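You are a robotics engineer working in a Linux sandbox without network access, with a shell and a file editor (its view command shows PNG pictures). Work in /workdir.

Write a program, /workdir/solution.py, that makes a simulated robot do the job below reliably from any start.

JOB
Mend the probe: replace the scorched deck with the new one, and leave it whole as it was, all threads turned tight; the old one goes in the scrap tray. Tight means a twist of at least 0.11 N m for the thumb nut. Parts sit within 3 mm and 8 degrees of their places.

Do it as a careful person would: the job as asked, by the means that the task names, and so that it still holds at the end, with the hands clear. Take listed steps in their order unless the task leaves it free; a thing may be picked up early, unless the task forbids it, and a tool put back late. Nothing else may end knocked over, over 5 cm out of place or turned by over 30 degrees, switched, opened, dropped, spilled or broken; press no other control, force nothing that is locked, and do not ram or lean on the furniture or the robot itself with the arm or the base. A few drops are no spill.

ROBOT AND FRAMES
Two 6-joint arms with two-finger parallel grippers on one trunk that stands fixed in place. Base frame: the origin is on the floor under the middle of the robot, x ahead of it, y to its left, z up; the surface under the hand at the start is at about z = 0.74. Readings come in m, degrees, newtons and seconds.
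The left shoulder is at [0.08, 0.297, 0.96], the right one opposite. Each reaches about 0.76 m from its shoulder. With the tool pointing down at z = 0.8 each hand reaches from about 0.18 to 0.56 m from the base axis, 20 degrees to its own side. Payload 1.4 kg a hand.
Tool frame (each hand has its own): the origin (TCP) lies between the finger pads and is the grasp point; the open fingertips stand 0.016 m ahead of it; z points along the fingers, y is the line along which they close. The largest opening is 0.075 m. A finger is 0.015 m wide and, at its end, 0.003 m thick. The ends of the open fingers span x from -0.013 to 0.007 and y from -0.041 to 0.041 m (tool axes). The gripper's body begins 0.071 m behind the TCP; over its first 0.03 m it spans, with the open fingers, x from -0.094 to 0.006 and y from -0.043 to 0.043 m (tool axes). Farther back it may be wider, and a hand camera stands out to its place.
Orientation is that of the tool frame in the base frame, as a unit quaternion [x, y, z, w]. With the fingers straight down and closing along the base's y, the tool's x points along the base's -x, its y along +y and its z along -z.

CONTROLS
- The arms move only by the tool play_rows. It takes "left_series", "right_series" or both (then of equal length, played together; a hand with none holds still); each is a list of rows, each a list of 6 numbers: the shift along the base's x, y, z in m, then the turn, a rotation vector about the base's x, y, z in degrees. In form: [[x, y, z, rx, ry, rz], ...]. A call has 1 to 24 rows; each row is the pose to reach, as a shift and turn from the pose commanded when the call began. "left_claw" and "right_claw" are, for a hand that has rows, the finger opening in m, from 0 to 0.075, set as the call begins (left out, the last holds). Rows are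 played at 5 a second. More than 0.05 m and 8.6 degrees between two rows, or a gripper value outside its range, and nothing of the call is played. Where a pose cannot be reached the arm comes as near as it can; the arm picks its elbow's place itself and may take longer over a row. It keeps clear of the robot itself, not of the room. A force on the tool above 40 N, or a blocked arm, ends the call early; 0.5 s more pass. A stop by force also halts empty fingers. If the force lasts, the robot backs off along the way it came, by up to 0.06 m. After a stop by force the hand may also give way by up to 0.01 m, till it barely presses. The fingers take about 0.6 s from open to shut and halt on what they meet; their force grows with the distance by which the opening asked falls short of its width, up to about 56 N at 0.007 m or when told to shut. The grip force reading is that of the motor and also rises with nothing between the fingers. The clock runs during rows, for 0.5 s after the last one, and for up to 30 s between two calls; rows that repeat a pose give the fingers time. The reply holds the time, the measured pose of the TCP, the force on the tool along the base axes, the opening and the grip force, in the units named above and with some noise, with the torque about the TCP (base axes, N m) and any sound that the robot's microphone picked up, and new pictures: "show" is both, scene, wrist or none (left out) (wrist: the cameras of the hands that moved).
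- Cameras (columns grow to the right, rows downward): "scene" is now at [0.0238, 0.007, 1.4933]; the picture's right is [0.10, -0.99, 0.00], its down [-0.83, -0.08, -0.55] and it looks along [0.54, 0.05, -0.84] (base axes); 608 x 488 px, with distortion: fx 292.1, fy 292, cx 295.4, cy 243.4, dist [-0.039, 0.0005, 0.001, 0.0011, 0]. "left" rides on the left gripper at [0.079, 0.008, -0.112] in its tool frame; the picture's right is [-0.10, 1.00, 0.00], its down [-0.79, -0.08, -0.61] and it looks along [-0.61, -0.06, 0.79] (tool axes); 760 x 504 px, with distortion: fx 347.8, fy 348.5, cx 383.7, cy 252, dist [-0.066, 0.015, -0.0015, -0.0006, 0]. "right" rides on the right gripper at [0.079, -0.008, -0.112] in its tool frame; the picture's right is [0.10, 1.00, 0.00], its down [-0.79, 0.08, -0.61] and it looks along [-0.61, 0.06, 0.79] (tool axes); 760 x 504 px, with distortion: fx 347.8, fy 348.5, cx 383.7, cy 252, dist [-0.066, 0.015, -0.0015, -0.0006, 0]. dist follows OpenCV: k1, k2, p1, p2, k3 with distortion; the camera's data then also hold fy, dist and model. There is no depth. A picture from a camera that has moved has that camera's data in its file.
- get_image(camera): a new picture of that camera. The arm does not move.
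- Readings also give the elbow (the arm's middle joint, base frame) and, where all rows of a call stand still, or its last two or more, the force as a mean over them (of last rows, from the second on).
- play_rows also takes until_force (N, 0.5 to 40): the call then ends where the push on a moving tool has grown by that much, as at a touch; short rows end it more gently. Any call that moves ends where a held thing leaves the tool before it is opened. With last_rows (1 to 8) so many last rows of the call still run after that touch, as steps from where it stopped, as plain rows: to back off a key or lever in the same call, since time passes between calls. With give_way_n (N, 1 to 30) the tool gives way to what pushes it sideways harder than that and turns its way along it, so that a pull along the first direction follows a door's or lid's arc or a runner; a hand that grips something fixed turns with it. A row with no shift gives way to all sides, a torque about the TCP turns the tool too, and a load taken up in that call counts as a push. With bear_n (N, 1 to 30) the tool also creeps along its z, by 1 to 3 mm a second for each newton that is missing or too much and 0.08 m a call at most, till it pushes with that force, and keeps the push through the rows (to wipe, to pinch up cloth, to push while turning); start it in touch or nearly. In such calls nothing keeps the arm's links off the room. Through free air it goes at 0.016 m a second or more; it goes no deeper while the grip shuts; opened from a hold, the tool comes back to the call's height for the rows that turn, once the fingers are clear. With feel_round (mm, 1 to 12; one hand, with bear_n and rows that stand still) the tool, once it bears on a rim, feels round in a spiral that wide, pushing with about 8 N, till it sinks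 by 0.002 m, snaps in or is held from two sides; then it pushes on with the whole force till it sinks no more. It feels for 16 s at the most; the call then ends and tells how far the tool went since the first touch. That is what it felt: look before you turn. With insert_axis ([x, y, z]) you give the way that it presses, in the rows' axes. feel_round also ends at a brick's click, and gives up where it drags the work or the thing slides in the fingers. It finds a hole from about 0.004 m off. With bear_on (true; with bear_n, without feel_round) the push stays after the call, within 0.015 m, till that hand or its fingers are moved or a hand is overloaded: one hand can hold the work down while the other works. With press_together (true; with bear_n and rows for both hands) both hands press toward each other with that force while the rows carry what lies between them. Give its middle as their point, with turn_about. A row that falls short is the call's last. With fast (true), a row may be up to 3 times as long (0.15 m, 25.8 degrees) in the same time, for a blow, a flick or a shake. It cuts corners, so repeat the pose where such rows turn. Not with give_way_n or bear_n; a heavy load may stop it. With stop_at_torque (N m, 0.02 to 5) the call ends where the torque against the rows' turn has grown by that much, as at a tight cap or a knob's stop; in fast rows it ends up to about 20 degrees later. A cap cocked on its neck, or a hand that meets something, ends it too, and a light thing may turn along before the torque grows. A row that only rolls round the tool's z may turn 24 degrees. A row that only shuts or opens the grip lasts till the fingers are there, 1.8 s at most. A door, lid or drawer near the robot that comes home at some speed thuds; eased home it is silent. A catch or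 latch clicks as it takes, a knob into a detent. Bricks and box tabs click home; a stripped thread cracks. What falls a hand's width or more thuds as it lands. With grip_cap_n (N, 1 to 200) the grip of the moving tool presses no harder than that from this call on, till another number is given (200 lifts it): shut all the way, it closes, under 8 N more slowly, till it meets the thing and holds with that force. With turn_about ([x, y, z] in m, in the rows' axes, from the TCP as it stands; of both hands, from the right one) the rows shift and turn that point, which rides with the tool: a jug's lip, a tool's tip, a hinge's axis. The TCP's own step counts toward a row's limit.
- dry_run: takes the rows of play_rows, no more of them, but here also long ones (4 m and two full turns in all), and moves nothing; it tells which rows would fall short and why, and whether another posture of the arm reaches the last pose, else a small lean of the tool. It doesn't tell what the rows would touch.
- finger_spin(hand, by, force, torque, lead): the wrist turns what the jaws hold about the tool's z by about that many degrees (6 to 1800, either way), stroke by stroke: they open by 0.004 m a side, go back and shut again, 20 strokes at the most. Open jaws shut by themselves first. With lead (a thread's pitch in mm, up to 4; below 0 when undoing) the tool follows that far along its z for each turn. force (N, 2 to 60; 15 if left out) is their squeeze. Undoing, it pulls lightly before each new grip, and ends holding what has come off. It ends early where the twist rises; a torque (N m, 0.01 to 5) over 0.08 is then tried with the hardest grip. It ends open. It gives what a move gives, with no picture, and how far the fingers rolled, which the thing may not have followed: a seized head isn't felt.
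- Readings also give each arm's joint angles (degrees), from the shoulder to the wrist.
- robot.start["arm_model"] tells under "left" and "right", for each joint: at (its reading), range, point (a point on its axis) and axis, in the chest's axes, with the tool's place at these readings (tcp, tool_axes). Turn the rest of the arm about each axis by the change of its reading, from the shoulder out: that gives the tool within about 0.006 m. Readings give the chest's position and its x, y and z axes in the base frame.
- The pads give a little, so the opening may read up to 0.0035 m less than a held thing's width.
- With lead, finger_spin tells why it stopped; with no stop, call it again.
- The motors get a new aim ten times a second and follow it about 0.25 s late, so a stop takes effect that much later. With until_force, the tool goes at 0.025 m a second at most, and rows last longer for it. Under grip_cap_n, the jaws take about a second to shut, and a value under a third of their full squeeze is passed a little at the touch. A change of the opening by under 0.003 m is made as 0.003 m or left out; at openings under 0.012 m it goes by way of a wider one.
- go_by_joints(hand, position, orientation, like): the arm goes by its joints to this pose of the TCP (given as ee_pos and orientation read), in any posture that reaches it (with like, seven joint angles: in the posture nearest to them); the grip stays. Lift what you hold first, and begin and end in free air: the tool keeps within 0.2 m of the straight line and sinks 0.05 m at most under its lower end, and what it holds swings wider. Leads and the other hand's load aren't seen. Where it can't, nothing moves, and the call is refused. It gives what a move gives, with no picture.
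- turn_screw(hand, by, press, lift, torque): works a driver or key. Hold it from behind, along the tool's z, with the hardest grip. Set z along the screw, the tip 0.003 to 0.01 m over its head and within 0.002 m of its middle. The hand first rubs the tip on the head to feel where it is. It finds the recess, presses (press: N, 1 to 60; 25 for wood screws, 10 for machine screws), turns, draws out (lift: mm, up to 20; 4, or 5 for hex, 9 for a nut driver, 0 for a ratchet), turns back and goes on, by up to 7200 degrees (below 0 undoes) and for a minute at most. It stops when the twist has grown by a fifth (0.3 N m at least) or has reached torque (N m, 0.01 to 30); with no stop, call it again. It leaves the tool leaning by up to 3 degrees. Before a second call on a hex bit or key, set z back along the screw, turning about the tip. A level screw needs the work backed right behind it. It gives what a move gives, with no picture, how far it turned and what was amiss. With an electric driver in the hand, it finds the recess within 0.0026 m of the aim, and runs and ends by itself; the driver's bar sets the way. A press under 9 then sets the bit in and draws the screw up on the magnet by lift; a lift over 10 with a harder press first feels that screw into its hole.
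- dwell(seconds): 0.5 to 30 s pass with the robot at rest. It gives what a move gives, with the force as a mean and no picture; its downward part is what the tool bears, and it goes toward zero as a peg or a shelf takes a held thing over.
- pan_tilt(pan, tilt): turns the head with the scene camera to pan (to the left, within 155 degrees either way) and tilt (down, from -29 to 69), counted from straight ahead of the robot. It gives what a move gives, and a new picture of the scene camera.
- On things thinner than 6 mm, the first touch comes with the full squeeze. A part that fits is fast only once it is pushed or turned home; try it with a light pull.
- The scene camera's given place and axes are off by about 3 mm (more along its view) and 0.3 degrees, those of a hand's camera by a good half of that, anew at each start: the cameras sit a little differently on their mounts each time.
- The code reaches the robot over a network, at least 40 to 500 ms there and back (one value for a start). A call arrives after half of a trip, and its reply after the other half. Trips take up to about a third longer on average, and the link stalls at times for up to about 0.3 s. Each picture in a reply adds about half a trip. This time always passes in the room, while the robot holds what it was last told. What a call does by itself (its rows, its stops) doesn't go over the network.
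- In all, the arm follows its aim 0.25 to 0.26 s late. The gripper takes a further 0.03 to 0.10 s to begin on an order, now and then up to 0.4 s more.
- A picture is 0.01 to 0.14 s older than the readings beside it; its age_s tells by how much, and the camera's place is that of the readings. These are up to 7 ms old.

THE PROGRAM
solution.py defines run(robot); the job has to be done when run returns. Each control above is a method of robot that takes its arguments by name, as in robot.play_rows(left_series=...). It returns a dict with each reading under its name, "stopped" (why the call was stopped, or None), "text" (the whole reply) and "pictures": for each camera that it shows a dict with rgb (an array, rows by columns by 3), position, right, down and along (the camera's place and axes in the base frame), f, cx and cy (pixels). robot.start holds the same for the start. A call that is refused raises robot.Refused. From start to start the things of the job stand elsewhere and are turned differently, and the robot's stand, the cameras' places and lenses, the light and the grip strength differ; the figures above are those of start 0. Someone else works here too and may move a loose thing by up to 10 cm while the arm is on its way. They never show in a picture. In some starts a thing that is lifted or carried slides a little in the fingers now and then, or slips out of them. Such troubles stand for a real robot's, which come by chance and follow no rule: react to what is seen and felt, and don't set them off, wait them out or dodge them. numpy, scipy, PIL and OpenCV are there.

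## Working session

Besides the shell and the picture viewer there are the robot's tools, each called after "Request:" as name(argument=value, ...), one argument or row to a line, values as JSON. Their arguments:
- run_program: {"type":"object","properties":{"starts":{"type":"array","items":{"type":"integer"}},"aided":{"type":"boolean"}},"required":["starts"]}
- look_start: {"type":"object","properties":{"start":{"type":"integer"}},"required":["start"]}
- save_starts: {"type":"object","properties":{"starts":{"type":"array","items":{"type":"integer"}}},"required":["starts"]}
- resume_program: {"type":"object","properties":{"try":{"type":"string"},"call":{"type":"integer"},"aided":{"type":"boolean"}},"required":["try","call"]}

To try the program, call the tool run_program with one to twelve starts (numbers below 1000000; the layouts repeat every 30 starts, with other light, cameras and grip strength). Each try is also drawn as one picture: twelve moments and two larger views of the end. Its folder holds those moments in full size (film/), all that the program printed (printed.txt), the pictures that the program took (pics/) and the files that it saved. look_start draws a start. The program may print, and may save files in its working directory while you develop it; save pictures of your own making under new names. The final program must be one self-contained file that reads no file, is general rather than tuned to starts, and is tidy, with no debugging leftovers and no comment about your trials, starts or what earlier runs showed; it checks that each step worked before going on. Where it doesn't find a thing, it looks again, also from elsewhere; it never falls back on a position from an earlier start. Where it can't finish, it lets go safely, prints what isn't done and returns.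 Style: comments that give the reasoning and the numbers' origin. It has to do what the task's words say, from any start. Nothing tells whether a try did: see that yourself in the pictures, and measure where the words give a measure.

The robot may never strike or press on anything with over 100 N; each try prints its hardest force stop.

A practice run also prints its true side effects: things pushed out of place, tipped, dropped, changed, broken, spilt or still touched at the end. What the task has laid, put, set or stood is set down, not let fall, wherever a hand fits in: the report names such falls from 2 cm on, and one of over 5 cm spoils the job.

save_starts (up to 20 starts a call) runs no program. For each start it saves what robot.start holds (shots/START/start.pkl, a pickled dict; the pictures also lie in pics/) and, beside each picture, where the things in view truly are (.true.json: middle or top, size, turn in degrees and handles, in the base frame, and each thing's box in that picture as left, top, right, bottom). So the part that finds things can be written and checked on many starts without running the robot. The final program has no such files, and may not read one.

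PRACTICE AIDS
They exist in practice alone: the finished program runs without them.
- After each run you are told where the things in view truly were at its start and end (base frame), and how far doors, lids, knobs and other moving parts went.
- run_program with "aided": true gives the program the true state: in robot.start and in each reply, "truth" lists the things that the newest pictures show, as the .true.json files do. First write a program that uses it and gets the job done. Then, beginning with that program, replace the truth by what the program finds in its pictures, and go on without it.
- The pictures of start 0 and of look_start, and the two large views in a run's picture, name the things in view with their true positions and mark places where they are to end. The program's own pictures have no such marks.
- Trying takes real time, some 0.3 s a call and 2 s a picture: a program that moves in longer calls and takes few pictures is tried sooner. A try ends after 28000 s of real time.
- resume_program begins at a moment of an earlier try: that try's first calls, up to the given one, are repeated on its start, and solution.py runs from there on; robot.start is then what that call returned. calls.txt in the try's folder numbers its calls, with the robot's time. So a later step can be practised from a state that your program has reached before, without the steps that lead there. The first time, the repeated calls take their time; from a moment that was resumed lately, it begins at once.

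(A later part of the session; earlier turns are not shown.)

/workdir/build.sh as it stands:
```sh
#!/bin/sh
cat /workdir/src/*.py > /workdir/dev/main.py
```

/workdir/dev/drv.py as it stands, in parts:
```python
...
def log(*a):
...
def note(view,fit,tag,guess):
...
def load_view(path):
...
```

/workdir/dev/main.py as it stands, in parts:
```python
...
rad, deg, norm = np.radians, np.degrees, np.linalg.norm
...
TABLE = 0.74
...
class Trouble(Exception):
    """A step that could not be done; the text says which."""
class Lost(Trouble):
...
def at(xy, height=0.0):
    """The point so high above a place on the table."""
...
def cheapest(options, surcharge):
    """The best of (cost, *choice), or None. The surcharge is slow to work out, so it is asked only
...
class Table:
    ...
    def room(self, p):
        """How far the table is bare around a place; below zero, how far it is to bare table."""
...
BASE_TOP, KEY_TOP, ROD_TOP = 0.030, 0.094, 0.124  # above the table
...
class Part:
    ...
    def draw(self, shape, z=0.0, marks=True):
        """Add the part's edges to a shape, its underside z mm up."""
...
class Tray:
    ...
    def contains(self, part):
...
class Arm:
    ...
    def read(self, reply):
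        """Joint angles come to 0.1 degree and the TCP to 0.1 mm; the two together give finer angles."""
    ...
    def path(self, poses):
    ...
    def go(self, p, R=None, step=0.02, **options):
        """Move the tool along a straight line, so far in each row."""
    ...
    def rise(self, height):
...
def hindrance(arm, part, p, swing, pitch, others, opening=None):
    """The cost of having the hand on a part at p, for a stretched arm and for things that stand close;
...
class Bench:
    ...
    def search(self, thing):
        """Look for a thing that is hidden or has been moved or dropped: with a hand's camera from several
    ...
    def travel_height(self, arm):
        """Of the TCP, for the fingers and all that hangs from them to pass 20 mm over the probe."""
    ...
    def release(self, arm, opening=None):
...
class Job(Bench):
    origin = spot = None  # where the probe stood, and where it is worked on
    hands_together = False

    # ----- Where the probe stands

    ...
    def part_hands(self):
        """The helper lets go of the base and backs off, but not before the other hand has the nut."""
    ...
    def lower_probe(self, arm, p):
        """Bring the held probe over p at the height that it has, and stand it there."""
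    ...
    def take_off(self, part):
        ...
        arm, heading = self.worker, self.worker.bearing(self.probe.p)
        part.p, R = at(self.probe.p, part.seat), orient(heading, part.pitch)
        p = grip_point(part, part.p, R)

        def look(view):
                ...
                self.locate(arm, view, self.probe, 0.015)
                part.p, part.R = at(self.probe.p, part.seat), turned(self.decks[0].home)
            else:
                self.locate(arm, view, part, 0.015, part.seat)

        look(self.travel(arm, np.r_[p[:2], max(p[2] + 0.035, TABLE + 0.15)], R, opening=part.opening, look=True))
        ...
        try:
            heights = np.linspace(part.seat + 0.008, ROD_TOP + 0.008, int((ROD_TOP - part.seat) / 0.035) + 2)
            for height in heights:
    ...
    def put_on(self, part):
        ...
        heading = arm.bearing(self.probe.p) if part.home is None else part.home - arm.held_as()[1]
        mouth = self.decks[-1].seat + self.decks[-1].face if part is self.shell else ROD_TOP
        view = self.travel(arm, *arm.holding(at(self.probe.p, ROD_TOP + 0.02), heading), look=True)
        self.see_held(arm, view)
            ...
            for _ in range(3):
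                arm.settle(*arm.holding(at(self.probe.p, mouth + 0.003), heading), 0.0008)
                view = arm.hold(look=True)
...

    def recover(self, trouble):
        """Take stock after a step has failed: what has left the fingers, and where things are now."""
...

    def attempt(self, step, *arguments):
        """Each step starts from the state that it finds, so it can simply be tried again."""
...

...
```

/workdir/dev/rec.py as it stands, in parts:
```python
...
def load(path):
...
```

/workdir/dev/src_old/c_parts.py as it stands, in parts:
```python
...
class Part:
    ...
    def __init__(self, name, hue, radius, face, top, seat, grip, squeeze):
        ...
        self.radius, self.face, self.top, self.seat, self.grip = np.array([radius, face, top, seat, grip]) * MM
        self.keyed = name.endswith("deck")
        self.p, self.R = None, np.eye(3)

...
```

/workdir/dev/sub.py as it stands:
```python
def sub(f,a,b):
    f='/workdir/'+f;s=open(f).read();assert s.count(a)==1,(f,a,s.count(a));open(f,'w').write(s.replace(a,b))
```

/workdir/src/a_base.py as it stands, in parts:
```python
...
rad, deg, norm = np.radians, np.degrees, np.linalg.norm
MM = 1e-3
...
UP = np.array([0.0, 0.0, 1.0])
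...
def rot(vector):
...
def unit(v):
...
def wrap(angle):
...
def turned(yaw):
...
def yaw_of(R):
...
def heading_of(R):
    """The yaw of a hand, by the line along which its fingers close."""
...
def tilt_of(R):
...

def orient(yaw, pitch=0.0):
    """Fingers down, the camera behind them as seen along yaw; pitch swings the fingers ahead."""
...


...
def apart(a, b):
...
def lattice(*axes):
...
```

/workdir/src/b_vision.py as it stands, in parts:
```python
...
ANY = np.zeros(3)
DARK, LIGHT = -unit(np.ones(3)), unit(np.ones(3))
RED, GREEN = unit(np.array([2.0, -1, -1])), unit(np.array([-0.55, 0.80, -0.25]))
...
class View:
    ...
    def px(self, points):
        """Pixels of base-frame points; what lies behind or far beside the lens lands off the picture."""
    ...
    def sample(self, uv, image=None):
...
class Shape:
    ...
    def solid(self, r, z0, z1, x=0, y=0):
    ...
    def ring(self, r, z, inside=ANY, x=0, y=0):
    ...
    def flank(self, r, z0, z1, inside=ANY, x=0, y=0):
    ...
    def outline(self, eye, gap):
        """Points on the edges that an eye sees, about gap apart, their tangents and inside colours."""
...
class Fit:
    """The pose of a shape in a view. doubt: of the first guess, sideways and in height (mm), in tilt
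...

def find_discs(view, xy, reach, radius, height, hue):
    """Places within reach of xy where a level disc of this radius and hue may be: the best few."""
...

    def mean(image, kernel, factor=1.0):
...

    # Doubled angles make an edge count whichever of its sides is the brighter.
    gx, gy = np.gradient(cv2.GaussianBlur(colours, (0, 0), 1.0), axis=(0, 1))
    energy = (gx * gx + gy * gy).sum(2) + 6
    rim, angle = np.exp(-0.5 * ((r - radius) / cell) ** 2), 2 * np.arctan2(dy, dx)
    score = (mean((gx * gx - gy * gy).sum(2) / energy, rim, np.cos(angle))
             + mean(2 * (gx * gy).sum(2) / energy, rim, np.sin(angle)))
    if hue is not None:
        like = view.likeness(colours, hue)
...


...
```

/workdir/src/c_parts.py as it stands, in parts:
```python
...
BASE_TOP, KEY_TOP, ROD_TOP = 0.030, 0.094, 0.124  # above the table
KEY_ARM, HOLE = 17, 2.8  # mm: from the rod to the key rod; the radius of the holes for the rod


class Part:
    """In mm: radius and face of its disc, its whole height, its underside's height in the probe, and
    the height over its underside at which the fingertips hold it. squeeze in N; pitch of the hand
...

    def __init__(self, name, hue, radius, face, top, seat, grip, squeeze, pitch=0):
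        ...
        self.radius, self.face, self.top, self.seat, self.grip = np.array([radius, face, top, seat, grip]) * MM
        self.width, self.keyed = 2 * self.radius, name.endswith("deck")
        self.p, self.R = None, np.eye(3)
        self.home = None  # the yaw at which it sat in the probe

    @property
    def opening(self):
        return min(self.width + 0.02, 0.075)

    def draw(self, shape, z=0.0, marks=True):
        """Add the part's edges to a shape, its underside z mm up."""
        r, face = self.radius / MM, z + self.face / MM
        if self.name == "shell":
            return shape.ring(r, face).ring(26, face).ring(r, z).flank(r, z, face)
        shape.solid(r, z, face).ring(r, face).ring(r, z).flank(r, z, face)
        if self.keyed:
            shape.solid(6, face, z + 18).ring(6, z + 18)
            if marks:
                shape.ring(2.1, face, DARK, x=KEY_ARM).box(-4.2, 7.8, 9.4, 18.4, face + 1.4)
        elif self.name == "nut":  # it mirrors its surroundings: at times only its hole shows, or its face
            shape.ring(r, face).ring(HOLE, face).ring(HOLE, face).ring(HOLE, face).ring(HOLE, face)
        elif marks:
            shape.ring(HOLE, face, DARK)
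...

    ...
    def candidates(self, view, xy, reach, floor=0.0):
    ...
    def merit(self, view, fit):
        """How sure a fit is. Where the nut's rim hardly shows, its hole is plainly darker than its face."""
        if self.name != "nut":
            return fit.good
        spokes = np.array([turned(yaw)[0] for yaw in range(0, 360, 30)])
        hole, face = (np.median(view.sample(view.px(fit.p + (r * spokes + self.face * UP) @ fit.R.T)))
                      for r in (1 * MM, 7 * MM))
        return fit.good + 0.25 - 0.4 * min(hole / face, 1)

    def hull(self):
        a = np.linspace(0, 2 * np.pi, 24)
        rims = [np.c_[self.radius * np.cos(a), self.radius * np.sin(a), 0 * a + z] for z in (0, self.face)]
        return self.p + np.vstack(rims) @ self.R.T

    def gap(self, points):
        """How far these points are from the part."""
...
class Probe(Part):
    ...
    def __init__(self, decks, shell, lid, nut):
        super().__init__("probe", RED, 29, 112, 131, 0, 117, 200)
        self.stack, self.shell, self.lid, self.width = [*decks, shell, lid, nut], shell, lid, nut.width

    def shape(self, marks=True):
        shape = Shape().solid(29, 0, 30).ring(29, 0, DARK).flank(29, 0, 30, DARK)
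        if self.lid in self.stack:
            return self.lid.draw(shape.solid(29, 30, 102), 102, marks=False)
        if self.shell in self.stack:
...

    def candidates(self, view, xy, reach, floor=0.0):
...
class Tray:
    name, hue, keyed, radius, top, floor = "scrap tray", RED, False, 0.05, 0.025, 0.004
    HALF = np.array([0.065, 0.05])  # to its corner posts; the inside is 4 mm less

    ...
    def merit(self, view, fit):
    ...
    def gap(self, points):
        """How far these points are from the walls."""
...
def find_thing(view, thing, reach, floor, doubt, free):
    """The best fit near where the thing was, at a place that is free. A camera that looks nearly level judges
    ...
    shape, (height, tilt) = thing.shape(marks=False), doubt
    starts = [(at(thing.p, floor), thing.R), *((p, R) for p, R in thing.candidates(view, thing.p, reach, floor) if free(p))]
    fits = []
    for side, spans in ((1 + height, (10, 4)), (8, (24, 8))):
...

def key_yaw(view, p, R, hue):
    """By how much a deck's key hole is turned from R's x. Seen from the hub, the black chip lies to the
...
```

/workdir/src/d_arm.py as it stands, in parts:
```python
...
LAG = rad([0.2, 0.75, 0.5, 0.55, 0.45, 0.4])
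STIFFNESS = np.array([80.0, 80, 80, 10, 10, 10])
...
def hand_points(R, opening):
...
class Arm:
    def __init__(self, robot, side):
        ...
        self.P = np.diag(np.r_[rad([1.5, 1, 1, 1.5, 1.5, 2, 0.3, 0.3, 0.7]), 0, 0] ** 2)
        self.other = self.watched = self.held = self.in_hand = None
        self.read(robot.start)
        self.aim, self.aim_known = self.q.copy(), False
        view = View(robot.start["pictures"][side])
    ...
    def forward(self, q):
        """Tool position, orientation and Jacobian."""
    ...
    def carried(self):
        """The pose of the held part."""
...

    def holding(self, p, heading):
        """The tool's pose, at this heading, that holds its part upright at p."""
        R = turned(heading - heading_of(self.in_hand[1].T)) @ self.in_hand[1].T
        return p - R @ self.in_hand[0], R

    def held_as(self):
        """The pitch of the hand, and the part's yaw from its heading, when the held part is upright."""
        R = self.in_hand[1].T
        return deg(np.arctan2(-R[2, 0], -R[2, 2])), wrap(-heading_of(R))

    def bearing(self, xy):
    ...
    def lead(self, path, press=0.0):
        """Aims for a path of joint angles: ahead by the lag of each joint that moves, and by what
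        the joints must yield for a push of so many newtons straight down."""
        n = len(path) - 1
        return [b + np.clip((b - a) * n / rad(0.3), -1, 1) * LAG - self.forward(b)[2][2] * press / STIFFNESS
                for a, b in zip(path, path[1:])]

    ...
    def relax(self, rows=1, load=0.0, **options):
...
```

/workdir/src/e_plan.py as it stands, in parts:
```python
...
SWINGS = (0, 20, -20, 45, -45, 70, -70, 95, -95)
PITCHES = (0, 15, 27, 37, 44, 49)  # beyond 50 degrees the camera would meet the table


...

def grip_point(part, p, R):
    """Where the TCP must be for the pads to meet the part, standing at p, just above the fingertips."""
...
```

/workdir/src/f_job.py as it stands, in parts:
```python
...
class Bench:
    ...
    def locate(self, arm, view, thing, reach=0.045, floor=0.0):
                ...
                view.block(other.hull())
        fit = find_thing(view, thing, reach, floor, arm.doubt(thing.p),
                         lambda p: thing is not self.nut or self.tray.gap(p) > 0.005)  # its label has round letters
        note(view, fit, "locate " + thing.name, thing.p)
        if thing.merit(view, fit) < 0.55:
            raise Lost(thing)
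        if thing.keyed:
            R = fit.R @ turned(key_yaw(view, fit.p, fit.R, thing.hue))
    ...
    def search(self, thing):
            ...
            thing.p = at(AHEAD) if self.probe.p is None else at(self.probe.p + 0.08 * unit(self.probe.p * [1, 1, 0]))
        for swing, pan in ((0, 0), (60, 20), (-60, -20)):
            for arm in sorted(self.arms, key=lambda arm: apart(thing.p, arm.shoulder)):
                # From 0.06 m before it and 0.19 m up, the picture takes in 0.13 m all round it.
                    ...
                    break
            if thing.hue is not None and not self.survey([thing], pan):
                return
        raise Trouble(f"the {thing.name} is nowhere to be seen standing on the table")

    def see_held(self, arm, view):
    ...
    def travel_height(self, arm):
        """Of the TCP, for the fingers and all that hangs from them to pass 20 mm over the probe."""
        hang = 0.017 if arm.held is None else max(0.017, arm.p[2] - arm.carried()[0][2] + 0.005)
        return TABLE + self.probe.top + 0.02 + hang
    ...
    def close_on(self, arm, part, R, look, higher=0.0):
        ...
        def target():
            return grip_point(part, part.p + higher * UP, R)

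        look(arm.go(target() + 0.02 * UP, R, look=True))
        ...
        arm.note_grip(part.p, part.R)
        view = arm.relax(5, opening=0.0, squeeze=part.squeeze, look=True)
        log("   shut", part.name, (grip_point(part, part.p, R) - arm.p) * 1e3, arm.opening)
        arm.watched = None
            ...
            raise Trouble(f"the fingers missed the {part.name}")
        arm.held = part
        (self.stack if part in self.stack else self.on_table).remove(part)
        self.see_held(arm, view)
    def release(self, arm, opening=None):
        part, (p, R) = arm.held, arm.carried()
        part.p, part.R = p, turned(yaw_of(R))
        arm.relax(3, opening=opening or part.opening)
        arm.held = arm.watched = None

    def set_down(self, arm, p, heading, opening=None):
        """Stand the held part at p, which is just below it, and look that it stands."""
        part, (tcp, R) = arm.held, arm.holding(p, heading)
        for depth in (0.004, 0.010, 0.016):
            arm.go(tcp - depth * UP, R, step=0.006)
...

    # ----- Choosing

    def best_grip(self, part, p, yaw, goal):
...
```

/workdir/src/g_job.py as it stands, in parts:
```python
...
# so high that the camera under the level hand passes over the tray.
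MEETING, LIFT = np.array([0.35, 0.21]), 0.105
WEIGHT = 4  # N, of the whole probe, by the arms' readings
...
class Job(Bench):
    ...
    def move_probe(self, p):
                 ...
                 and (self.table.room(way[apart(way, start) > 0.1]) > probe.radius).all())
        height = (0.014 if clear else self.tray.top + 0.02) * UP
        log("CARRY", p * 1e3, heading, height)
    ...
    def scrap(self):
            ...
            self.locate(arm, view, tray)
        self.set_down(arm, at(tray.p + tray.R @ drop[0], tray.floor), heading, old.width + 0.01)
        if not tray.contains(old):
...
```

View /workdir/pics/m.png

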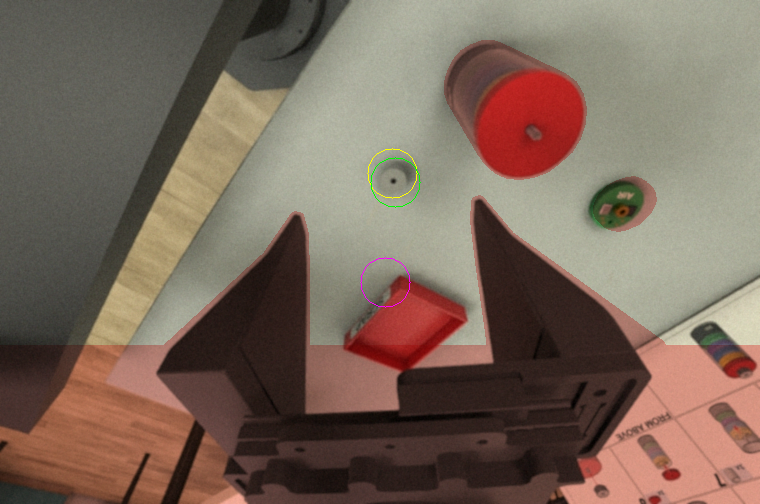

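```bash
cd /workdir && ls runs/022_start13/ runs/022_start13/v | head -20; python3 - <<'E'
import sys;sys.path.insert(0,'/workdir/dev')
from drv import *
ims=[]
for n in (243,248,252,237):
    v,tag,guess,pose=load_view('/workdir/runs/029_start17/v/%03d.pkl'%n)
    ims.append(cv2.resize(v.img[:400].astype(np.uint8),(640,337),interpolation=cv2.INTER_AREA))
for n in ('253','261'):
    ims.append(cv2.resize(cv2.imread('/workdir/runs/022_start13/pics/%s_left.png'%n)[:400,:,::-1],(640,337),interpolation=cv2.INTER_AREA))
cv2.imwrite('/workdir/pics/m.png',np.vstack([np.hstack(ims[i:i+2]) for i in range(0,6,2)])[...,::-1])
E
```

```text
runs/022_start13/:
calls.pkl
calls.txt
film
film.png
log.txt
pics
printed.txt
solution.py
st
v

runs/022_start13/v:
001.jpg
002.jpg
003.jpg
004.jpg
005.jpg
006.jpg
007.jpg
```

View /workdir/pics/m.png

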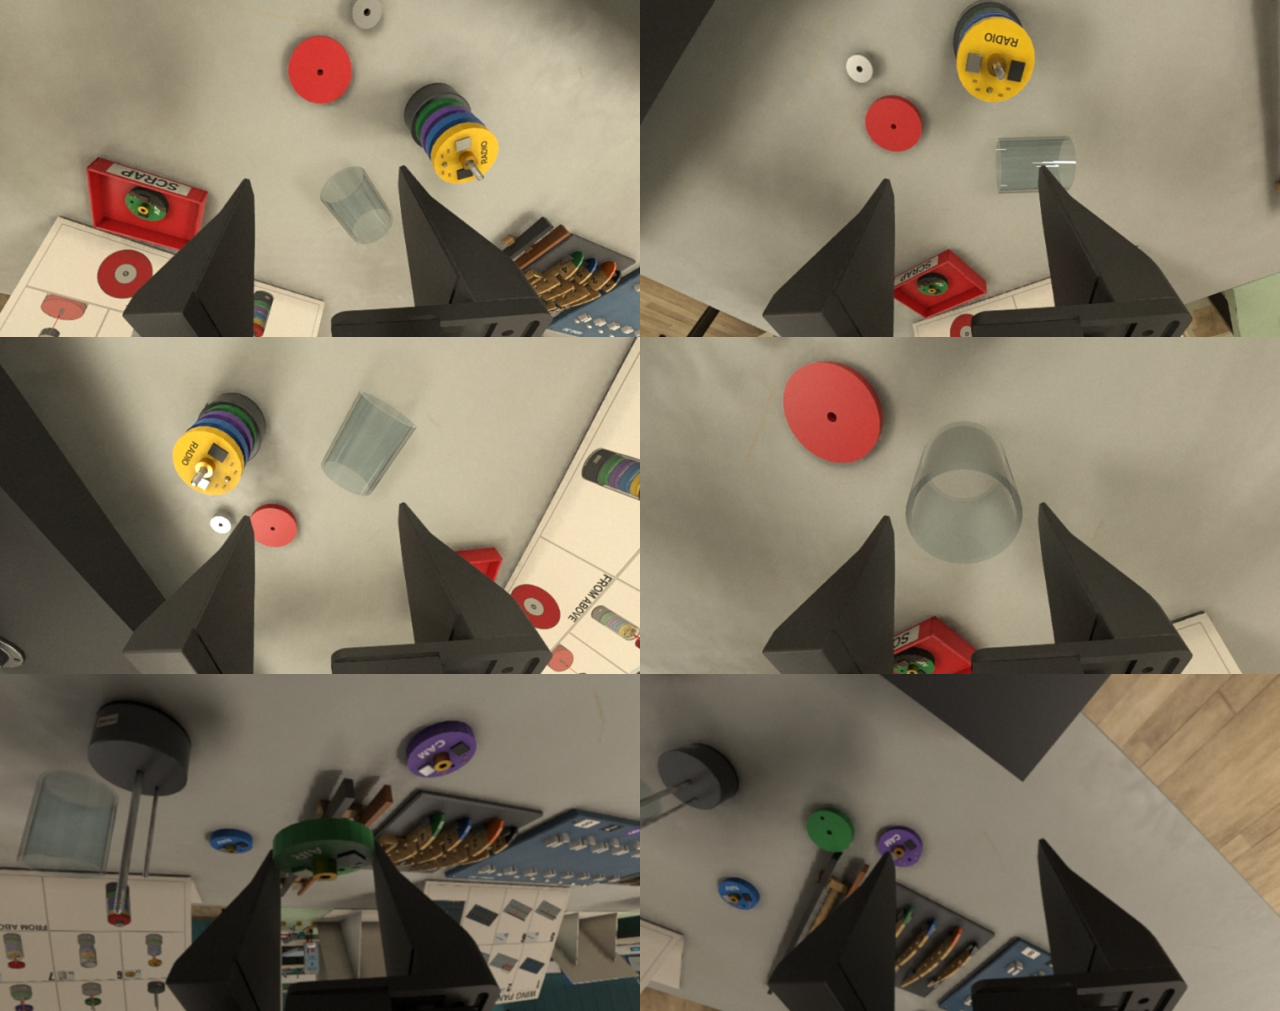

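```bash
cd /workdir && python3 - <<'E'
import glob,re,numpy as np
np.set_printoptions(precision=0,suppress=True)
for d in sorted(glob.glob('runs/02[6-9]*')):
    L=open(d+'/log.txt').read().split('\n');out=[];h=None
    for l in L:
        m=re.search(r'true err \[(.*?)\]',l)
        if 'held scorched' in l and m: h=np.array(m.group(1).split(),float)
        if 'locate scrap tray' in l and m: out.append(str(np.array(m.group(1).split(),float)-h)+re.search(r' good [\d.]+',l).group(0)[5:])
        if 'SCRAP' in l and not out: out.append(l.split('SCRAP')[1].split('] [')[0])
    print(d[5:],*out)
E
cat > dev/t20.py <<'E'
import sys;sys.path.insert(0,'/workdir/dev')
from drv import *
class R: start=pickle.load(open('/workdir/shots/0/start.pkl','rb'));Refused=Exception
j=Job(R);a=j.worker;print(deg(a.middle-a.half),deg(a.middle+a.half))
for pitch in (-41,49):
    print('pitch',pitch)
    for sw in (0,45,90,135,180):
        print(' swing',sw,''.join('#' if hindrance(a,j.new,at(a.shoulder+[d,0]),sw,pitch,[])<9 else '.' for d in np.arange(.1,.7,.02)))
E
./build.sh; python3 dev/t20.py
```

```text
026_start0  left [array([-0.01,  0.01,  0.  ]), -45 [0. 1. 4.] 0.81 [-1.  2.  5.] 0.77 [0. 1. 5.] 0.83
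026_start16  right [array([0.  , 0.01, 0.  ]), -45 [-3.  0.  4.] 0.77 [-2.  1.  4.] 0.79
026_start19  left [array([0.03, 0.  , 0.  ]), 0 [-3.  1.  3.] 0.82 [-3.  1.  2.] 0.81
026_start3  right [array([0., 0., 0.]), -20 [-2. -1.  4.] 0.90 [-3. -2.  3.] 0.85
027_start1
027_start16  right [array([0.  , 0.01, 0.  ]), -45 [-2.  0.  5.] 0.78 [-2. -1.  4.] 0.78
027_start4
027_start6  left [array([0., 0., 0.]), -20 [-1.  2.  3.] 0.86 [-1.  1.  3.] 0.93
028_start1  left [array([0., 0., 0.]), 20 [-3.  0.  3.] 0.80 [-3.  1.  2.] 0.80
028_start10  left [array([0., 0., 0.]), -45 [-1.  2.  4.] 0.80 [0. 2. 3.] 0.81
028_start4  left [array([0., 0., 0.]), 45 [-2.  0.  3.] 0.79 [-3.  1.  2.] 0.82
028_start7  left [array([0., 0., 0.]), 20 [-3. -1.  2.] 0.94 [-3. -1.  1.] 0.93
028_start8  left [array([0., 0., 0.]), 20 [-2.  1.  2.] 0.85 [-3.  0.  3.] 0.88
028_start9  right [array([0., 0., 0.]), 45 [-1. -3.  3.] 0.76 [ 0. -2.  2.] 0.79
029_start11  left [array([0.  , 0.01, 0.  ]), 20 [-3.  1.  3.] 0.88 [-2.  1.  2.] 0.88
029_start12  left [array([0., 0., 0.]), 0 [-2.  1.  2.] 0.93 [-2.  1.  2.] 0.89
029_start14  left [array([0., 0., 0.]), 20 [-2.  1.  2.] 0.81 [-3.  1.  2.] 0.84
029_start15  left [array([0., 0., 0.]), 20 [-4.  0.  2.] 0.73 [-4.  1.  3.] 0.77
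029_start17  right [array([0., 0., 0.]), -20 [-1.  0.  2.] 0.85 [-3.  0.  3.] 0.84
029_start18  left [array([0., 0., 0.]), 20 [-2.  0.  2.] 0.76 [-3.  0.  1.] 0.75
029_start20  left [array([0., 0., 0.]), 20 [-2.  0.  2.] 0.91 [-3.  1.  3.] 0.90
029_start21  left [array([0., 0., 0.]), 0 [-1.  1.  3.] 0.87 [-2.  1.  2.] 0.83
[-148.  -88.    2.  -88.    2. -118.] [173. 118. 175.  88. 178. 118.]
pitch -41
 swing 0 ..########....................
 swing 45 ...#########..................
 swing 90 .....###############..........
 swing 135 ..........##..................
 swing 180 ..............................
pitch 49
 swing 0 ..........####################
 swing 45 ........###################...
 swing 90 ...........##########.........
 swing 135 ..............................
 swing 180 ..............................
```

```bash
cd /workdir && cp -r src src_029 && PYTHONPATH=dev python3 - <<'E'
from sub import sub
# ---------- base
sub('src/a_base.py','''def orient(yaw, pitch=0.0):''','''def pitch_of(R):
    return deg(np.arctan2(-R[2, 0], -R[2, 2]))


def orient(yaw, pitch=0.0):''')
# ---------- vision
sub('src/b_vision.py','DARK, LIGHT = -unit(np.ones(3)), unit(np.ones(3))','DARK = -unit(np.ones(3))')
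sub('src/b_vision.py','''def find_discs(view, xy, reach, radius, height, hue):''','''def edge_field(colours):
    """The edges' directions, as cosine and sine of the doubled angle: so either side may be the brighter."""
    down, right = np.gradient(cv2.GaussianBlur(colours, (0, 0), 1.0), axis=(0, 1))
    return (np.dstack([(down * down - right * right).sum(2), 2 * (down * right).sum(2)])
            / ((down * down + right * right).sum(2) + 6)[..., None])


def sweep(view, shape, tiles, poses):
    """Try a shape all over these 40 mm tiles of the table, in each pose (shift of its origin, R). Returns
    the ten in which its outline runs best along the picture's edges."""
    field = np.pad(edge_field(view.img) * (1 - view.blocked[..., None]), ((0, 1), (0, 1), (0, 0)))
    field = cv2.GaussianBlur(field, (0, 0), 1.5)
    field[[0, -1]] = field[:, [0, -1]] = 0
    shifts, found = MM * lattice(range(-18, 19, 4), range(-18, 19, 4), [0]), []
    for tile in tiles:
        for shift, R in poses:
            points, tangents, _ = shape.outline((view.t - tile - shift) @ R, 0.005)
            points = tile + shift + points @ R.T
            angle = 2 * np.arctan2(*(view.px(points + MM * tangents @ R.T) - view.px(points)).T)
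            edges = view.sample(view.px(points + shifts[:, None]), field)
            score = -(edges * np.c_[np.cos(angle), np.sin(angle)]).sum(-1).mean(-1)
            found.append((score.max(), tile + shift + shifts[score.argmax()], R))
    return [(p, R) for _, p, R in sorted(found, key=lambda one: -one[0])[:10]]


def find_discs(view, xy, reach, radius, height, hue):''')
sub('src/b_vision.py','''    # Doubled angles make an edge count whichever of its sides is the brighter.
    gx, gy = np.gradient(cv2.GaussianBlur(colours, (0, 0), 1.0), axis=(0, 1))
    energy = (gx * gx + gy * gy).sum(2) + 6
    rim, angle = np.exp(-0.5 * ((r - radius) / cell) ** 2), 2 * np.arctan2(dy, dx)
    score = (mean((gx * gx - gy * gy).sum(2) / energy, rim, np.cos(angle))
             + mean(2 * (gx * gy).sum(2) / energy, rim, np.sin(angle)))
''','''    field, rim, angle = edge_field(colours), np.exp(-0.5 * ((r - radius) / cell) ** 2), 2 * np.arctan2(dy, dx)
    score = mean(field[..., 0], rim, np.cos(angle)) + mean(field[..., 1], rim, np.sin(angle))
''')
# ---------- parts
sub('src/c_parts.py','''        self.home = None  # the yaw at which it sat in the probe
''','''        self.home = None  # the yaw at which it sat in the probe
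        self.fallen = False  # or may have: true from when it is lost until it is seen standing
''')
sub('src/c_parts.py','''            shape.solid(6, face, z + 18).ring(6, z + 18)
''','''            shape.solid(6, face, z + 18).ring(6, z + 18).ring(HOLE, z)
''')
sub('src/c_parts.py','''            shape.ring(r, face).ring(HOLE, face).ring(HOLE, face).ring(HOLE, face).ring(HOLE, face)
''','''            shape.ring(r, face)
            for end in (z, face) * 4:
                shape.ring(HOLE, end)
''')
sub('src/c_parts.py','''        """How sure a fit is. Where the nut's rim hardly shows, its hole is plainly darker than its face."""
        if self.name != "nut":
            return fit.good
        spokes = np.array([turned(yaw)[0] for yaw in range(0, 360, 30)])
        hole, face = (np.median(view.sample(view.px(fit.p + (r * spokes + self.face * UP) @ fit.R.T)))
                      for r in (1 * MM, 7 * MM))
        return fit.good + 0.25 - 0.4 * min(hole / face, 1)

    def hull(self):
        a = np.linspace(0, 2 * np.pi, 24)
        rims = [np.c_[self.radius * np.cos(a), self.radius * np.sin(a), 0 * a + z] for z in (0, self.face)]
        return self.p + np.vstack(rims) @ self.R.T
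''','''        """How sure a fit is, by its outline and by the end that faces the camera."""
        upper = (view.t - fit.p) @ fit.R[:, 2] > 0

        def colours(*radii):
            return view.sample(view.px(fit.p + np.vstack([circle(r * MM, self.face * upper) for r in radii]) @ fit.R.T))

        if self.name == "nut":  # where its rim hardly shows, its hole is plainly darker than its face
            return fit.good + 0.25 - 0.4 * min(np.median(colours(1)) / np.median(colours(7)), 1)
        if self.keyed and self.fallen:  # hub, chips and lettering take up a third of its top; its underside is plain
            face = colours(5, 8, 11, 14)
            usual = np.median(face, axis=0)
            return fit.good - 0.5 * (upper != (np.mean(norm(face - usual, axis=1) > 0.25 * norm(usual)) > 0.12))
        return fit.good

    def corners(self):
        return np.vstack([circle(self.radius, 0), circle(self.radius, self.face), self.top * UP])

    def hull(self):
        return self.p + self.corners() @ self.R.T

    def foot(self, p, R):
        """Where the grip is reckoned from in this pose. A fallen part is taken by its middle, and the pads
        meet a part 5 mm above the fingertips."""
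        return p + self.fallen * (self.face / 2 * R[:, 2] - (self.grip + 0.005) * UP)
''')
sub('src/c_parts.py','''        self.width, self.keyed = 2 * self.radius, name.endswith("deck")
''','''        self.keyed = name.endswith("deck")
''')
sub('src/c_parts.py','''    @property
    def opening(self):''','''    @property
    def width(self):
        return 2 * self.radius

    @property
    def opening(self):''')
sub('src/c_parts.py','''        self.stack, self.shell, self.lid, self.width = [*decks, shell, lid, nut], shell, lid, nut.width
''','''        self.stack, self.shell, self.lid, self.nut = [*decks, shell, lid, nut], shell, lid, nut

    @property
    def width(self):
        return (self.shell if self.fallen else self.nut).width
''')
sub('src/c_parts.py','''        if self.lid in self.stack:
            return''','''        if self.fallen:
            shape.flank(29, 30, 102)
        if self.lid in self.stack:
            return''')
sub('src/c_parts.py','''    name, hue, keyed, radius, top, floor = "scrap tray", RED, False, 0.05, 0.025, 0.004
''','''    name, hue, keyed, fallen, radius, top, floor = "scrap tray", RED, False, False, 0.05, 0.025, 0.004
''')
sub('src/c_parts.py','''class Part:
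''','''def circle(radius, z):
    a = np.linspace(0, 2 * np.pi, 24, endpoint=False)
    return np.c_[radius * np.cos(a), radius * np.sin(a), 0 * a + z]


class Part:
''')
sub('src/c_parts.py','''    starts = [(at(thing.p, floor), thing.R), *((p, R) for p, R in thing.candidates(view, thing.p, reach, floor) if free(p))]
''','''    starts = [(at(thing.p, floor), turned(yaw_of(thing.R)))]
    starts += [(p, R) for p, R in thing.candidates(view, thing.p, reach, floor) if free(p)]
''')
sub('src/c_parts.py','''def key_yaw(view, p, R, hue):''','''def find_fallen(view, part, reach, doubt, free, toward):
    """The best fit of a part that lies on its side, or of a deck upside down, which rests on its hub, level
    or leaning by 23 degrees. Of a part whose ends are alike, the one that points at this yaw counts as its top."""
    def best(starts):
        fits = [Fit(view, shape, p, R, (5, doubt[0], doubt[1] + 5 * part.keyed, 8)) for p, R in starts]
        return max(fits, key=lambda fit: part.merit(view, fit))

    shape, middle = part.shape(marks=False), at(part.hull().mean(0))
    last = [(part.p, part.R)] * int(tilt_of(part.R) > 60)
    if last and part.merit(view, fit := best(last)) > 0.7:
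        return fit
    span = 180 if part.keyed or isinstance(part, Probe) else 90
    rests = [(90, yaw) for yaw in range(-span, span, 10)]
    rests += [(180, 0), *((157, yaw) for yaw in range(0, 360, 45))] * part.keyed
    poses = []
    for tilt, yaw in rests:
        R = turned(toward + yaw) @ rot([0, rad(tilt), 0])
        corners = part.corners() @ R.T
        poses.append((-np.r_[corners.mean(0)[:2], corners[:, 2].min()], R))
    tiles = [p for p in middle + 0.04 * lattice(range(-4, 5), range(-4, 5), [0]) if apart(p, middle) < reach + 0.02]
    return best([(p, R) for p, R in sweep(view, shape, tiles, poses) if free(p)] + last or [(middle, poses[0][1])])


def key_yaw(view, p, R, hue):''')
# ---------- arm
sub('src/d_arm.py','''    def holding(self, p, heading):
        """The tool's pose, at this heading, that holds its part upright at p."""
        R = turned(heading - heading_of(self.in_hand[1].T)) @ self.in_hand[1].T
        return p - R @ self.in_hand[0], R
''','''    def holding(self, p, heading, pitch=None):
        """The tool's pose, at this heading, that holds its part upright at p; or, given the hand's pitch,
        with its lowest corner on the table and its middle over p."""
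        if pitch is None:
            R = turned(heading - heading_of(self.in_hand[1].T)) @ self.in_hand[1].T
            return p - R @ self.in_hand[0], R
        R = orient(heading, pitch)
        corners = (self.in_hand[0] + self.held.corners() @ self.in_hand[1].T) @ R.T
        return p - np.r_[corners.mean(0)[:2], corners[:, 2].min()], R
''')
sub('src/d_arm.py','''        R = self.in_hand[1].T
        return deg(np.arctan2(-R[2, 0], -R[2, 2])), wrap(-heading_of(R))
''','''        return pitch_of(self.in_hand[1].T), wrap(-heading_of(self.in_hand[1].T))
''')
E
grep -n "WEIGHT\|load" src/*.py
```

```text
src/d_arm.py:250:    def relax(self, rows=1, load=0.0, **options):
src/d_arm.py:251:        """Aim where the arm is, so that it pushes on nothing, or just bears a load of so many newtons."""
src/d_arm.py:252:        return self.play(self.lead([self.q] * 2, -load) * rows, **options)
src/g_job.py:12:WEIGHT = 4  # N, of the whole probe, by the arms' readings
src/g_job.py:193:        self.helper.relax(load=WEIGHT)
src/g_job.py:218:        worker.relax(load=WEIGHT)
```

```bash
cd /workdir && PYTHONPATH=dev python3 - <<'E'
from sub import sub
# load
sub('src/d_arm.py','''        self.other = self.watched = self.held = self.in_hand = None
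''','''        self.other = self.watched = self.held = self.in_hand = None
        self.load = 0.0
''')
sub('src/d_arm.py','''        the joints must yield for a push of so many newtons straight down."""
        n = len(path) - 1
        return [b + np.clip((b - a) * n / rad(0.3), -1, 1) * LAG - self.forward(b)[2][2] * press / STIFFNESS
''','''        the joints must yield to the load and to a push of so many newtons straight down."""
        n, lift = len(path) - 1, self.load - press
        return [b + np.clip((b - a) * n / rad(0.3), -1, 1) * LAG + self.forward(b)[2][2] * lift / STIFFNESS
''')
sub('src/d_arm.py','''        """Aim where the arm is, so that it pushes on nothing, or just bears a load of so many newtons."""
        return self.play(self.lead([self.q] * 2, -load) * rows, **options)
''','''        """Aim where the arm is, so that it pushes on nothing; from now on it bears a load of so many newtons."""
        self.load = load
        return self.play(self.lead([self.q] * 2) * rows, **options)
''')
sub('src/g_job.py','''WEIGHT = 4  # N, of the whole probe, by the arms' readings
''','')
sub('src/g_job.py','np.array([0.35, 0.21]), 0.105','np.array([0.35, 0.21]), 0.1')
sub('src/c_parts.py','''KEY_ARM, HOLE = 17''','''WEIGHT = 4  # N, of the whole probe, by the arms' readings; single parts are too light to matter
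KEY_ARM, HOLE = 17''')
sub('src/g_job.py','''        self.helper.relax(load=WEIGHT)
''','''        self.helper.relax(load=WEIGHT)
        arm.load = 0
''')
sub('src/g_job.py','''height = (0.014 if clear else self.tray.top + 0.02) * UP''','''height = (0.018 if clear else self.tray.top + 0.02) * UP''')
# plan
sub('src/e_plan.py','''PITCHES = (0, 15, 27, 37, 44, 49)  # beyond 50 degrees the camera would meet the table
''','''STEEPEST = -41, 49  # pitched any more, the hand's body or its camera would meet the table
PITCHES = (0, 15, 27, 37, 44, 49)
''')
# bench
sub('src/f_job.py','''        fit = find_thing(view, thing, reach, floor, arm.doubt(thing.p),
                         lambda p: thing is not self.nut or self.tray.gap(p) > 0.005)  # its label has round letters
        note(view, fit, "locate " + thing.name, thing.p)
        if thing.merit(view, fit) < 0.55:
            raise Lost(thing)
''','''
        def free(p):
            return thing is not self.nut or self.tray.gap(p) > 0.005  # the tray's label has round letters

        fit = find_thing(view, thing, reach, floor, arm.doubt(thing.p), free)
        note(view, fit, "locate " + thing.name, thing.p)
        if thing.fallen and (thing.merit(view, fit) < 0.8 or tilt_of(thing.R) > 60):
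            lying = find_fallen(view, thing, reach, arm.doubt(thing.p), free, arm.bearing(thing.p) + 180)
            note(view, lying, "fallen " + thing.name, thing.p)
            log("   merits %.2f %.2f" % (thing.merit(view, fit), thing.merit(view, lying)))
            if thing.merit(view, lying) > max(thing.merit(view, fit), 0.55):
                thing.p, thing.R = lying.p, lying.R
                return 0.0
        if thing.merit(view, fit) < 0.55:
            raise Lost(thing)
        if thing.fallen and tilt_of(thing.R) > 5:
            thing.R = np.eye(3)
        thing.fallen = False
''')
sub('src/f_job.py','''        for swing, pan in ((0, 0), (60, 20), (-60, -20)):
''','''        thing.fallen = thing is not self.tray
        for swing, pan in ((0, 0), (60, 20), (-60, -20)):
''')
sub('src/f_job.py','''            if thing.hue is not None and not self.survey([thing], pan):
                return
        raise Trouble(f"the {thing.name} is nowhere to be seen standing on the table")
''','''            if thing.hue is not None:
                self.survey([thing], pan)
        raise Trouble(f"the {thing.name} is nowhere to be seen on the table")
''')
sub('src/f_job.py','''max(0.017, arm.p[2] - arm.carried()[0][2] + 0.005)''','''max(0.017, norm(arm.in_hand[0]) + 0.005)''')
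sub('src/f_job.py','''            return grip_point(part, part.p + higher * UP, R)
''','''            return grip_point(part, part.foot(part.p, part.R) + higher * UP, R)
''')
sub('src/f_job.py','''        view = arm.relax(5, opening=0.0, squeeze=part.squeeze, look=True)
''','''        view = arm.relax(5, opening=0.0, squeeze=min(part.squeeze, 30) if part.fallen else part.squeeze, look=True)
''')
sub('src/f_job.py','''        arm.held = part
''','''        arm.held, arm.load = part, WEIGHT * (part is self.probe)
''')
sub('src/f_job.py','''        part.p, part.R = p, turned(yaw_of(R))
        arm.relax(3''','''        part.p, part.R = p, R if part.fallen else turned(yaw_of(R))
        arm.relax(3''')
sub('src/f_job.py','''    def set_down(self, arm, p, heading, opening=None):
        """Stand the held part at p, which is just below it, and look that it stands."""
        part, (tcp, R) = arm.held, arm.holding(p, heading)
''','''    def set_down(self, arm, p, heading, pitch=None, opening=None):
        """Stand the held part at p, which is just below it, and look that it stands."""
        part, (tcp, R) = arm.held, arm.holding(p, heading, pitch)
''')
sub('src/g_job.py','heading, old.width + 0.01)','heading, opening=old.width + 0.01)')
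sub('src/f_job.py','''    # ----- Choosing
''','''    def stand_up(self, part):
        """Right a fallen part. The hand takes it pitched one way and sets it down pitched the other way,
        which turns it by up to 90 degrees; so a deck upside down goes by way of its rim."""
        for _ in range(8):
            if not part.fallen:
                return
            arm, p, axis = self.holder(part), part.foot(part.p, part.R), part.R[:, 2]
            if arm is not None:
                self.lay_down(arm)
                continue
            grip = self.righting_grip(part, part.p, part.R)
            if grip is None:
                break
            _, arm, swing, pitch = grip
            log("RIGHT", part.name, arm.side, swing, pitch, p * 1e3, axis, "cost %.1f" % grip[0])
            R = orient(arm.bearing(p) + swing, pitch)
            self.locate(arm, self.travel(arm, grip_point(part, p, R) + 0.05 * UP, R, opening=part.opening, look=True), part)
            if part.fallen and apart(part.foot(part.p, part.R), p) < 0.015 and norm(part.R[:, 2] - axis) < 0.15:
                self.close_on(arm, part, R, lambda view: self.locate(arm, view, part, 0.012))
        raise Trouble(f"the {part.name} has fallen over and can't be stood up")

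    def lay_down(self, arm):
        """Set a fallen part down as far righted as this grip allows: upright, on its side, or as it lay."""
        part, upright = arm.held, arm.held_as()[0]
        pitches = [upright - np.sign(upright) * tilt for tilt in (0, 90, 180)]
        pitch = next((pitch for pitch in pitches if overpitch(pitch) < 15), 0)
        stands, pitch = pitch == upright, np.clip(pitch, *STEEPEST)
        spots = self.free_spots(part, 0.022 + part.face / 4)[::5]

        def surcharge(p, swing):
            tcp, R = arm.holding(p, arm.bearing(p) + swing, pitch)
            pose = tcp + R @ arm.in_hand[0], R @ arm.in_hand[1]
            cost = self.awkward(arm, part, part.foot(*pose), swing, pitch)
            if stands or cost == np.inf:
                return cost
            grip = self.righting_grip(part, *pose)
            return cost + 0.3 * grip[0] if grip else np.inf

        best = cheapest([(apart(p, part.p) / 0.2 + abs(swing) / 180 + max(0.06 - self.table.room(p), 0) / 0.02, p, swing)
                         for p in spots for swing in SWINGS], surcharge)
        if best is None:
            raise Trouble(f"there is no room on the table for the {part.name}")
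        _, p, swing = best
        log("LAY", part.name, arm.side, swing, pitch, upright, p * 1e3, "cost %.1f" % best[0])
        heading = arm.bearing(p) + swing
        self.see_held(arm, self.travel(arm, *arm.holding(p + 0.02 * UP, heading, pitch), look=True))
        self.set_down(arm, p, heading, pitch)

    # ----- Choosing

    def awkward(self, arm, part, p, swing, pitch):
        """The hindrance of a hand that may come so low that it needs bare table under its body too."""
        R = orient(arm.bearing(p) + swing, pitch)
        points = grip_point(part, p, R) + hand_points(R, part.opening)
        low = points[(points[:, 2] < TABLE + 0.04) & (apart(points, p) > 0.07)]
        return hindrance(arm, part, p, swing, pitch, self.others(part)) + 4 * (self.table.room(low) < 0).any()

    def righting_grip(self, part, p, R):
        """The cheapest (cost, arm, swing, pitch) to take a fallen part: the fingers close across its axis,
        and what a stroke can't right is a drawback for every 10 degrees."""
        foot, options = part.foot(p, R), []
        for arm in self.arms:
            along = deg(np.arctan2(R[1, 2], R[0, 2])) - arm.bearing(foot)
            for swing in SWINGS if tilt_of(R) > 170 else wrap(along + np.array([0, 180])):
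                for pitch in (*STEEPEST, -20, 0, 27):
                    left = overpitch(pitch_of(R.T @ orient(arm.bearing(foot) + swing, pitch)))
                    options.append((abs(swing) / 90 + left / 10 + (arm is self.helper), arm, swing, pitch))
        return cheapest(options, lambda arm, swing, pitch: self.awkward(arm, part, foot, swing, pitch))
''')
sub('src/e_plan.py','''def grip_point(part, p, R):''','''def overpitch(pitch):
    return abs(pitch - np.clip(pitch, *STEEPEST))


def grip_point(part, p, R):''')
E
```

```text
(no output)
```

```bash
cd /workdir && PYTHONPATH=dev python3 - <<'E'
from sub import sub
sub('src/f_job.py','''        thing.fallen = thing is not self.tray
''','')
sub('src/f_job.py','''            if thing.hue is not None:
                self.survey([thing], pan)
''','''            if thing.hue is not None and not self.survey([thing], pan) and not thing.fallen:
                return
        thing.fallen = thing is not self.tray and (thing is not self.probe or self.nut in self.stack)
''')
sub('src/c_parts.py','true from when it is lost until','true from when it is dropped until')
sub('src/g_job.py','''    hands_together = False

''','''    caught = None  # a part that has slipped and hangs on top of the key rod or of the decks
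    hands_together = False

''')
sub('src/g_job.py','''        part.p, R = at(self.probe.p, part.seat), orient(heading, part.pitch)
''','''        level, self.caught = KEY_TOP if part is self.caught else part.seat, None
        part.p, R = at(self.probe.p, level), orient(heading, part.pitch)
''')
sub('src/g_job.py','''                part.p, part.R = at(self.probe.p, part.seat), turned(self.decks[0].home)
            else:
                self.locate(arm, view, part, 0.015, part.seat)
''','''                part.p, part.R = at(self.probe.p, level), turned(self.decks[0].home)
            else:
                self.locate(arm, view, part, 0.015, level)
''')
sub('src/g_job.py','''np.linspace(part.seat + 0.008, ROD_TOP + 0.008, int((ROD_TOP - part.seat) / 0.035) + 2)''','''np.linspace(level + 0.008, ROD_TOP + 0.008, int((ROD_TOP - level) / 0.035) + 2)''')
s=open('src/g_job.py').read()
a=s.index('    def recover(self, trouble):');b=s.index('    def attempt(self')
s=s[:a]+'''    def fell_on_rod(self, arm, part):
        """Whether a part that has left the fingers over the probe is on it, on its seat or caught higher up."""
        if part is self.probe or apart(part.p, self.probe.p) > 0.01:
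            return False
        if part.p[2] < TABLE + ROD_TOP - 0.004 and part.seat > KEY_TOP or part.p[2] < TABLE + KEY_TOP - 0.004:
            return True
        view = arm.go(np.r_[arm.p[:2], max(arm.p[2] + 0.01, TABLE + 0.165)], look=True)
        levels = np.array([part.seat, max(part.seat, KEY_TOP)])
        fit = max((find_thing(view, part, 0.008, level, arm.doubt(part.p), lambda p: True) for level in levels),
                  key=lambda fit: fit.good)
        note(view, fit, "dropped " + part.name, part.p)
        if fit.good < 0.5 or apart(fit.p, self.probe.p) > 0.008:
            return False
        self.caught = part if np.abs(fit.p[2] - TABLE - levels).argmin() else None
        return True

    def recover(self, trouble):
        """Take stock after a step has failed: what has left the fingers, and where and how things lie now."""
        lost = [trouble.thing] if isinstance(trouble, Lost) else []
        reply = self.robot.dwell(seconds=1)
        for arm in self.arms:
            arm.read(reply)
        if self.hands_together:
            self.part_hands()
        for arm in self.arms:
            part, arm.watched = arm.held, None
            if part is not None and arm.opening < part.width - 0.005:
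                self.release(arm)
                if self.fell_on_rod(arm, part):
                    self.stack.append(part)
                else:
                    part.p, part.R, part.fallen = at(part.p), turned(yaw_of(part.R)), True
                    self.on_table.append(part)
                    lost.append(part)
            if arm.held is self.probe and not self.probe.fallen:
                p = arm.carried()[0]
                self.lower_probe(arm, self.spot if p[2] > TABLE + 0.03 else at(p))
            arm.rise(self.travel_height(arm))
        for thing in lost:
            self.search(self.probe if thing in self.stack else thing)
        for part in [*self.on_table, *(arm.held for arm in self.arms if arm.held is not None)]:
            if part is self.old and self.tray.contains(part):  # there it may lie as it likes
                part.fallen = False
            if part.fallen:
                self.stand_up(part)

'''+s[b:]
open('src/g_job.py','w').write(s)
# shell hover and wiggle
sub('src/g_job.py','''        mouth = self.decks[-1].seat + self.decks[-1].face if part is self.shell else ROD_TOP
''','''        # The clear shell's height is seen only to 3 mm, so it hovers higher. The top deck is level with the key rod.
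        mouth, hover = (KEY_TOP, 0.006) if part is self.shell else (ROD_TOP, 0.003)
''')
sub('src/g_job.py','mouth + 0.003), heading), 0.0008)','mouth + hover), heading), 0.0008)')
E
./build.sh; python3 -m pyflakes dev/main.py 2>/dev/null | grep -v "undefined name '\(log\|note\|truth\)'"; python3 - <<'E'
import sys;sys.path.insert(0,'/workdir/dev')
from drv import *
class R: start=pickle.load(open('/workdir/shots/0/start.pkl','rb'));Refused=Exception
j=Job(R);ims=[]
for n in (240,243,248,252,255,259):
    v,tag,guess,pose=load_view('/workdir/runs/029_start17/v/%03d.pkl'%n)
    s=j.shell;s.p=guess;s.R=np.eye(3);s.fallen=True;t=time.time()
    f=find_fallen(v,s,0.14,(2.5,1),lambda p:True,180)
    print(n,'%.2f'%f.good,(f.p+.036*f.R[:,2])*1e3,f.R[:,2],'%.1fs'%(time.time()-t));ims.append(draw(v,f,tag=str(n)))
cv2.imwrite('/workdir/pics/m.png',np.vstack([np.hstack(ims[i:i+3]) for i in range(0,6,3)])[...,::-1])
E
```

```text
240 0.85 [432.86 146.42 769.43] [-0.57 -0.82  0.  ] 1.1s
243 0.70 [431.73 146.26 769.15] [-0.57 -0.82  0.  ] 1.1s
248 0.84 [433.23 146.38 769.64] [-0.57 -0.82  0.  ] 1.1s
252 0.75 [432.93 148.55 768.98] [-0.57 -0.82  0.  ] 1.2s
255 0.83 [433.4  146.37 769.36] [-0.57 -0.82  0.  ] 1.1s
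259 0.75 [432.83 148.94 768.78] [-0.57 -0.82  0.  ] 1.1s
```

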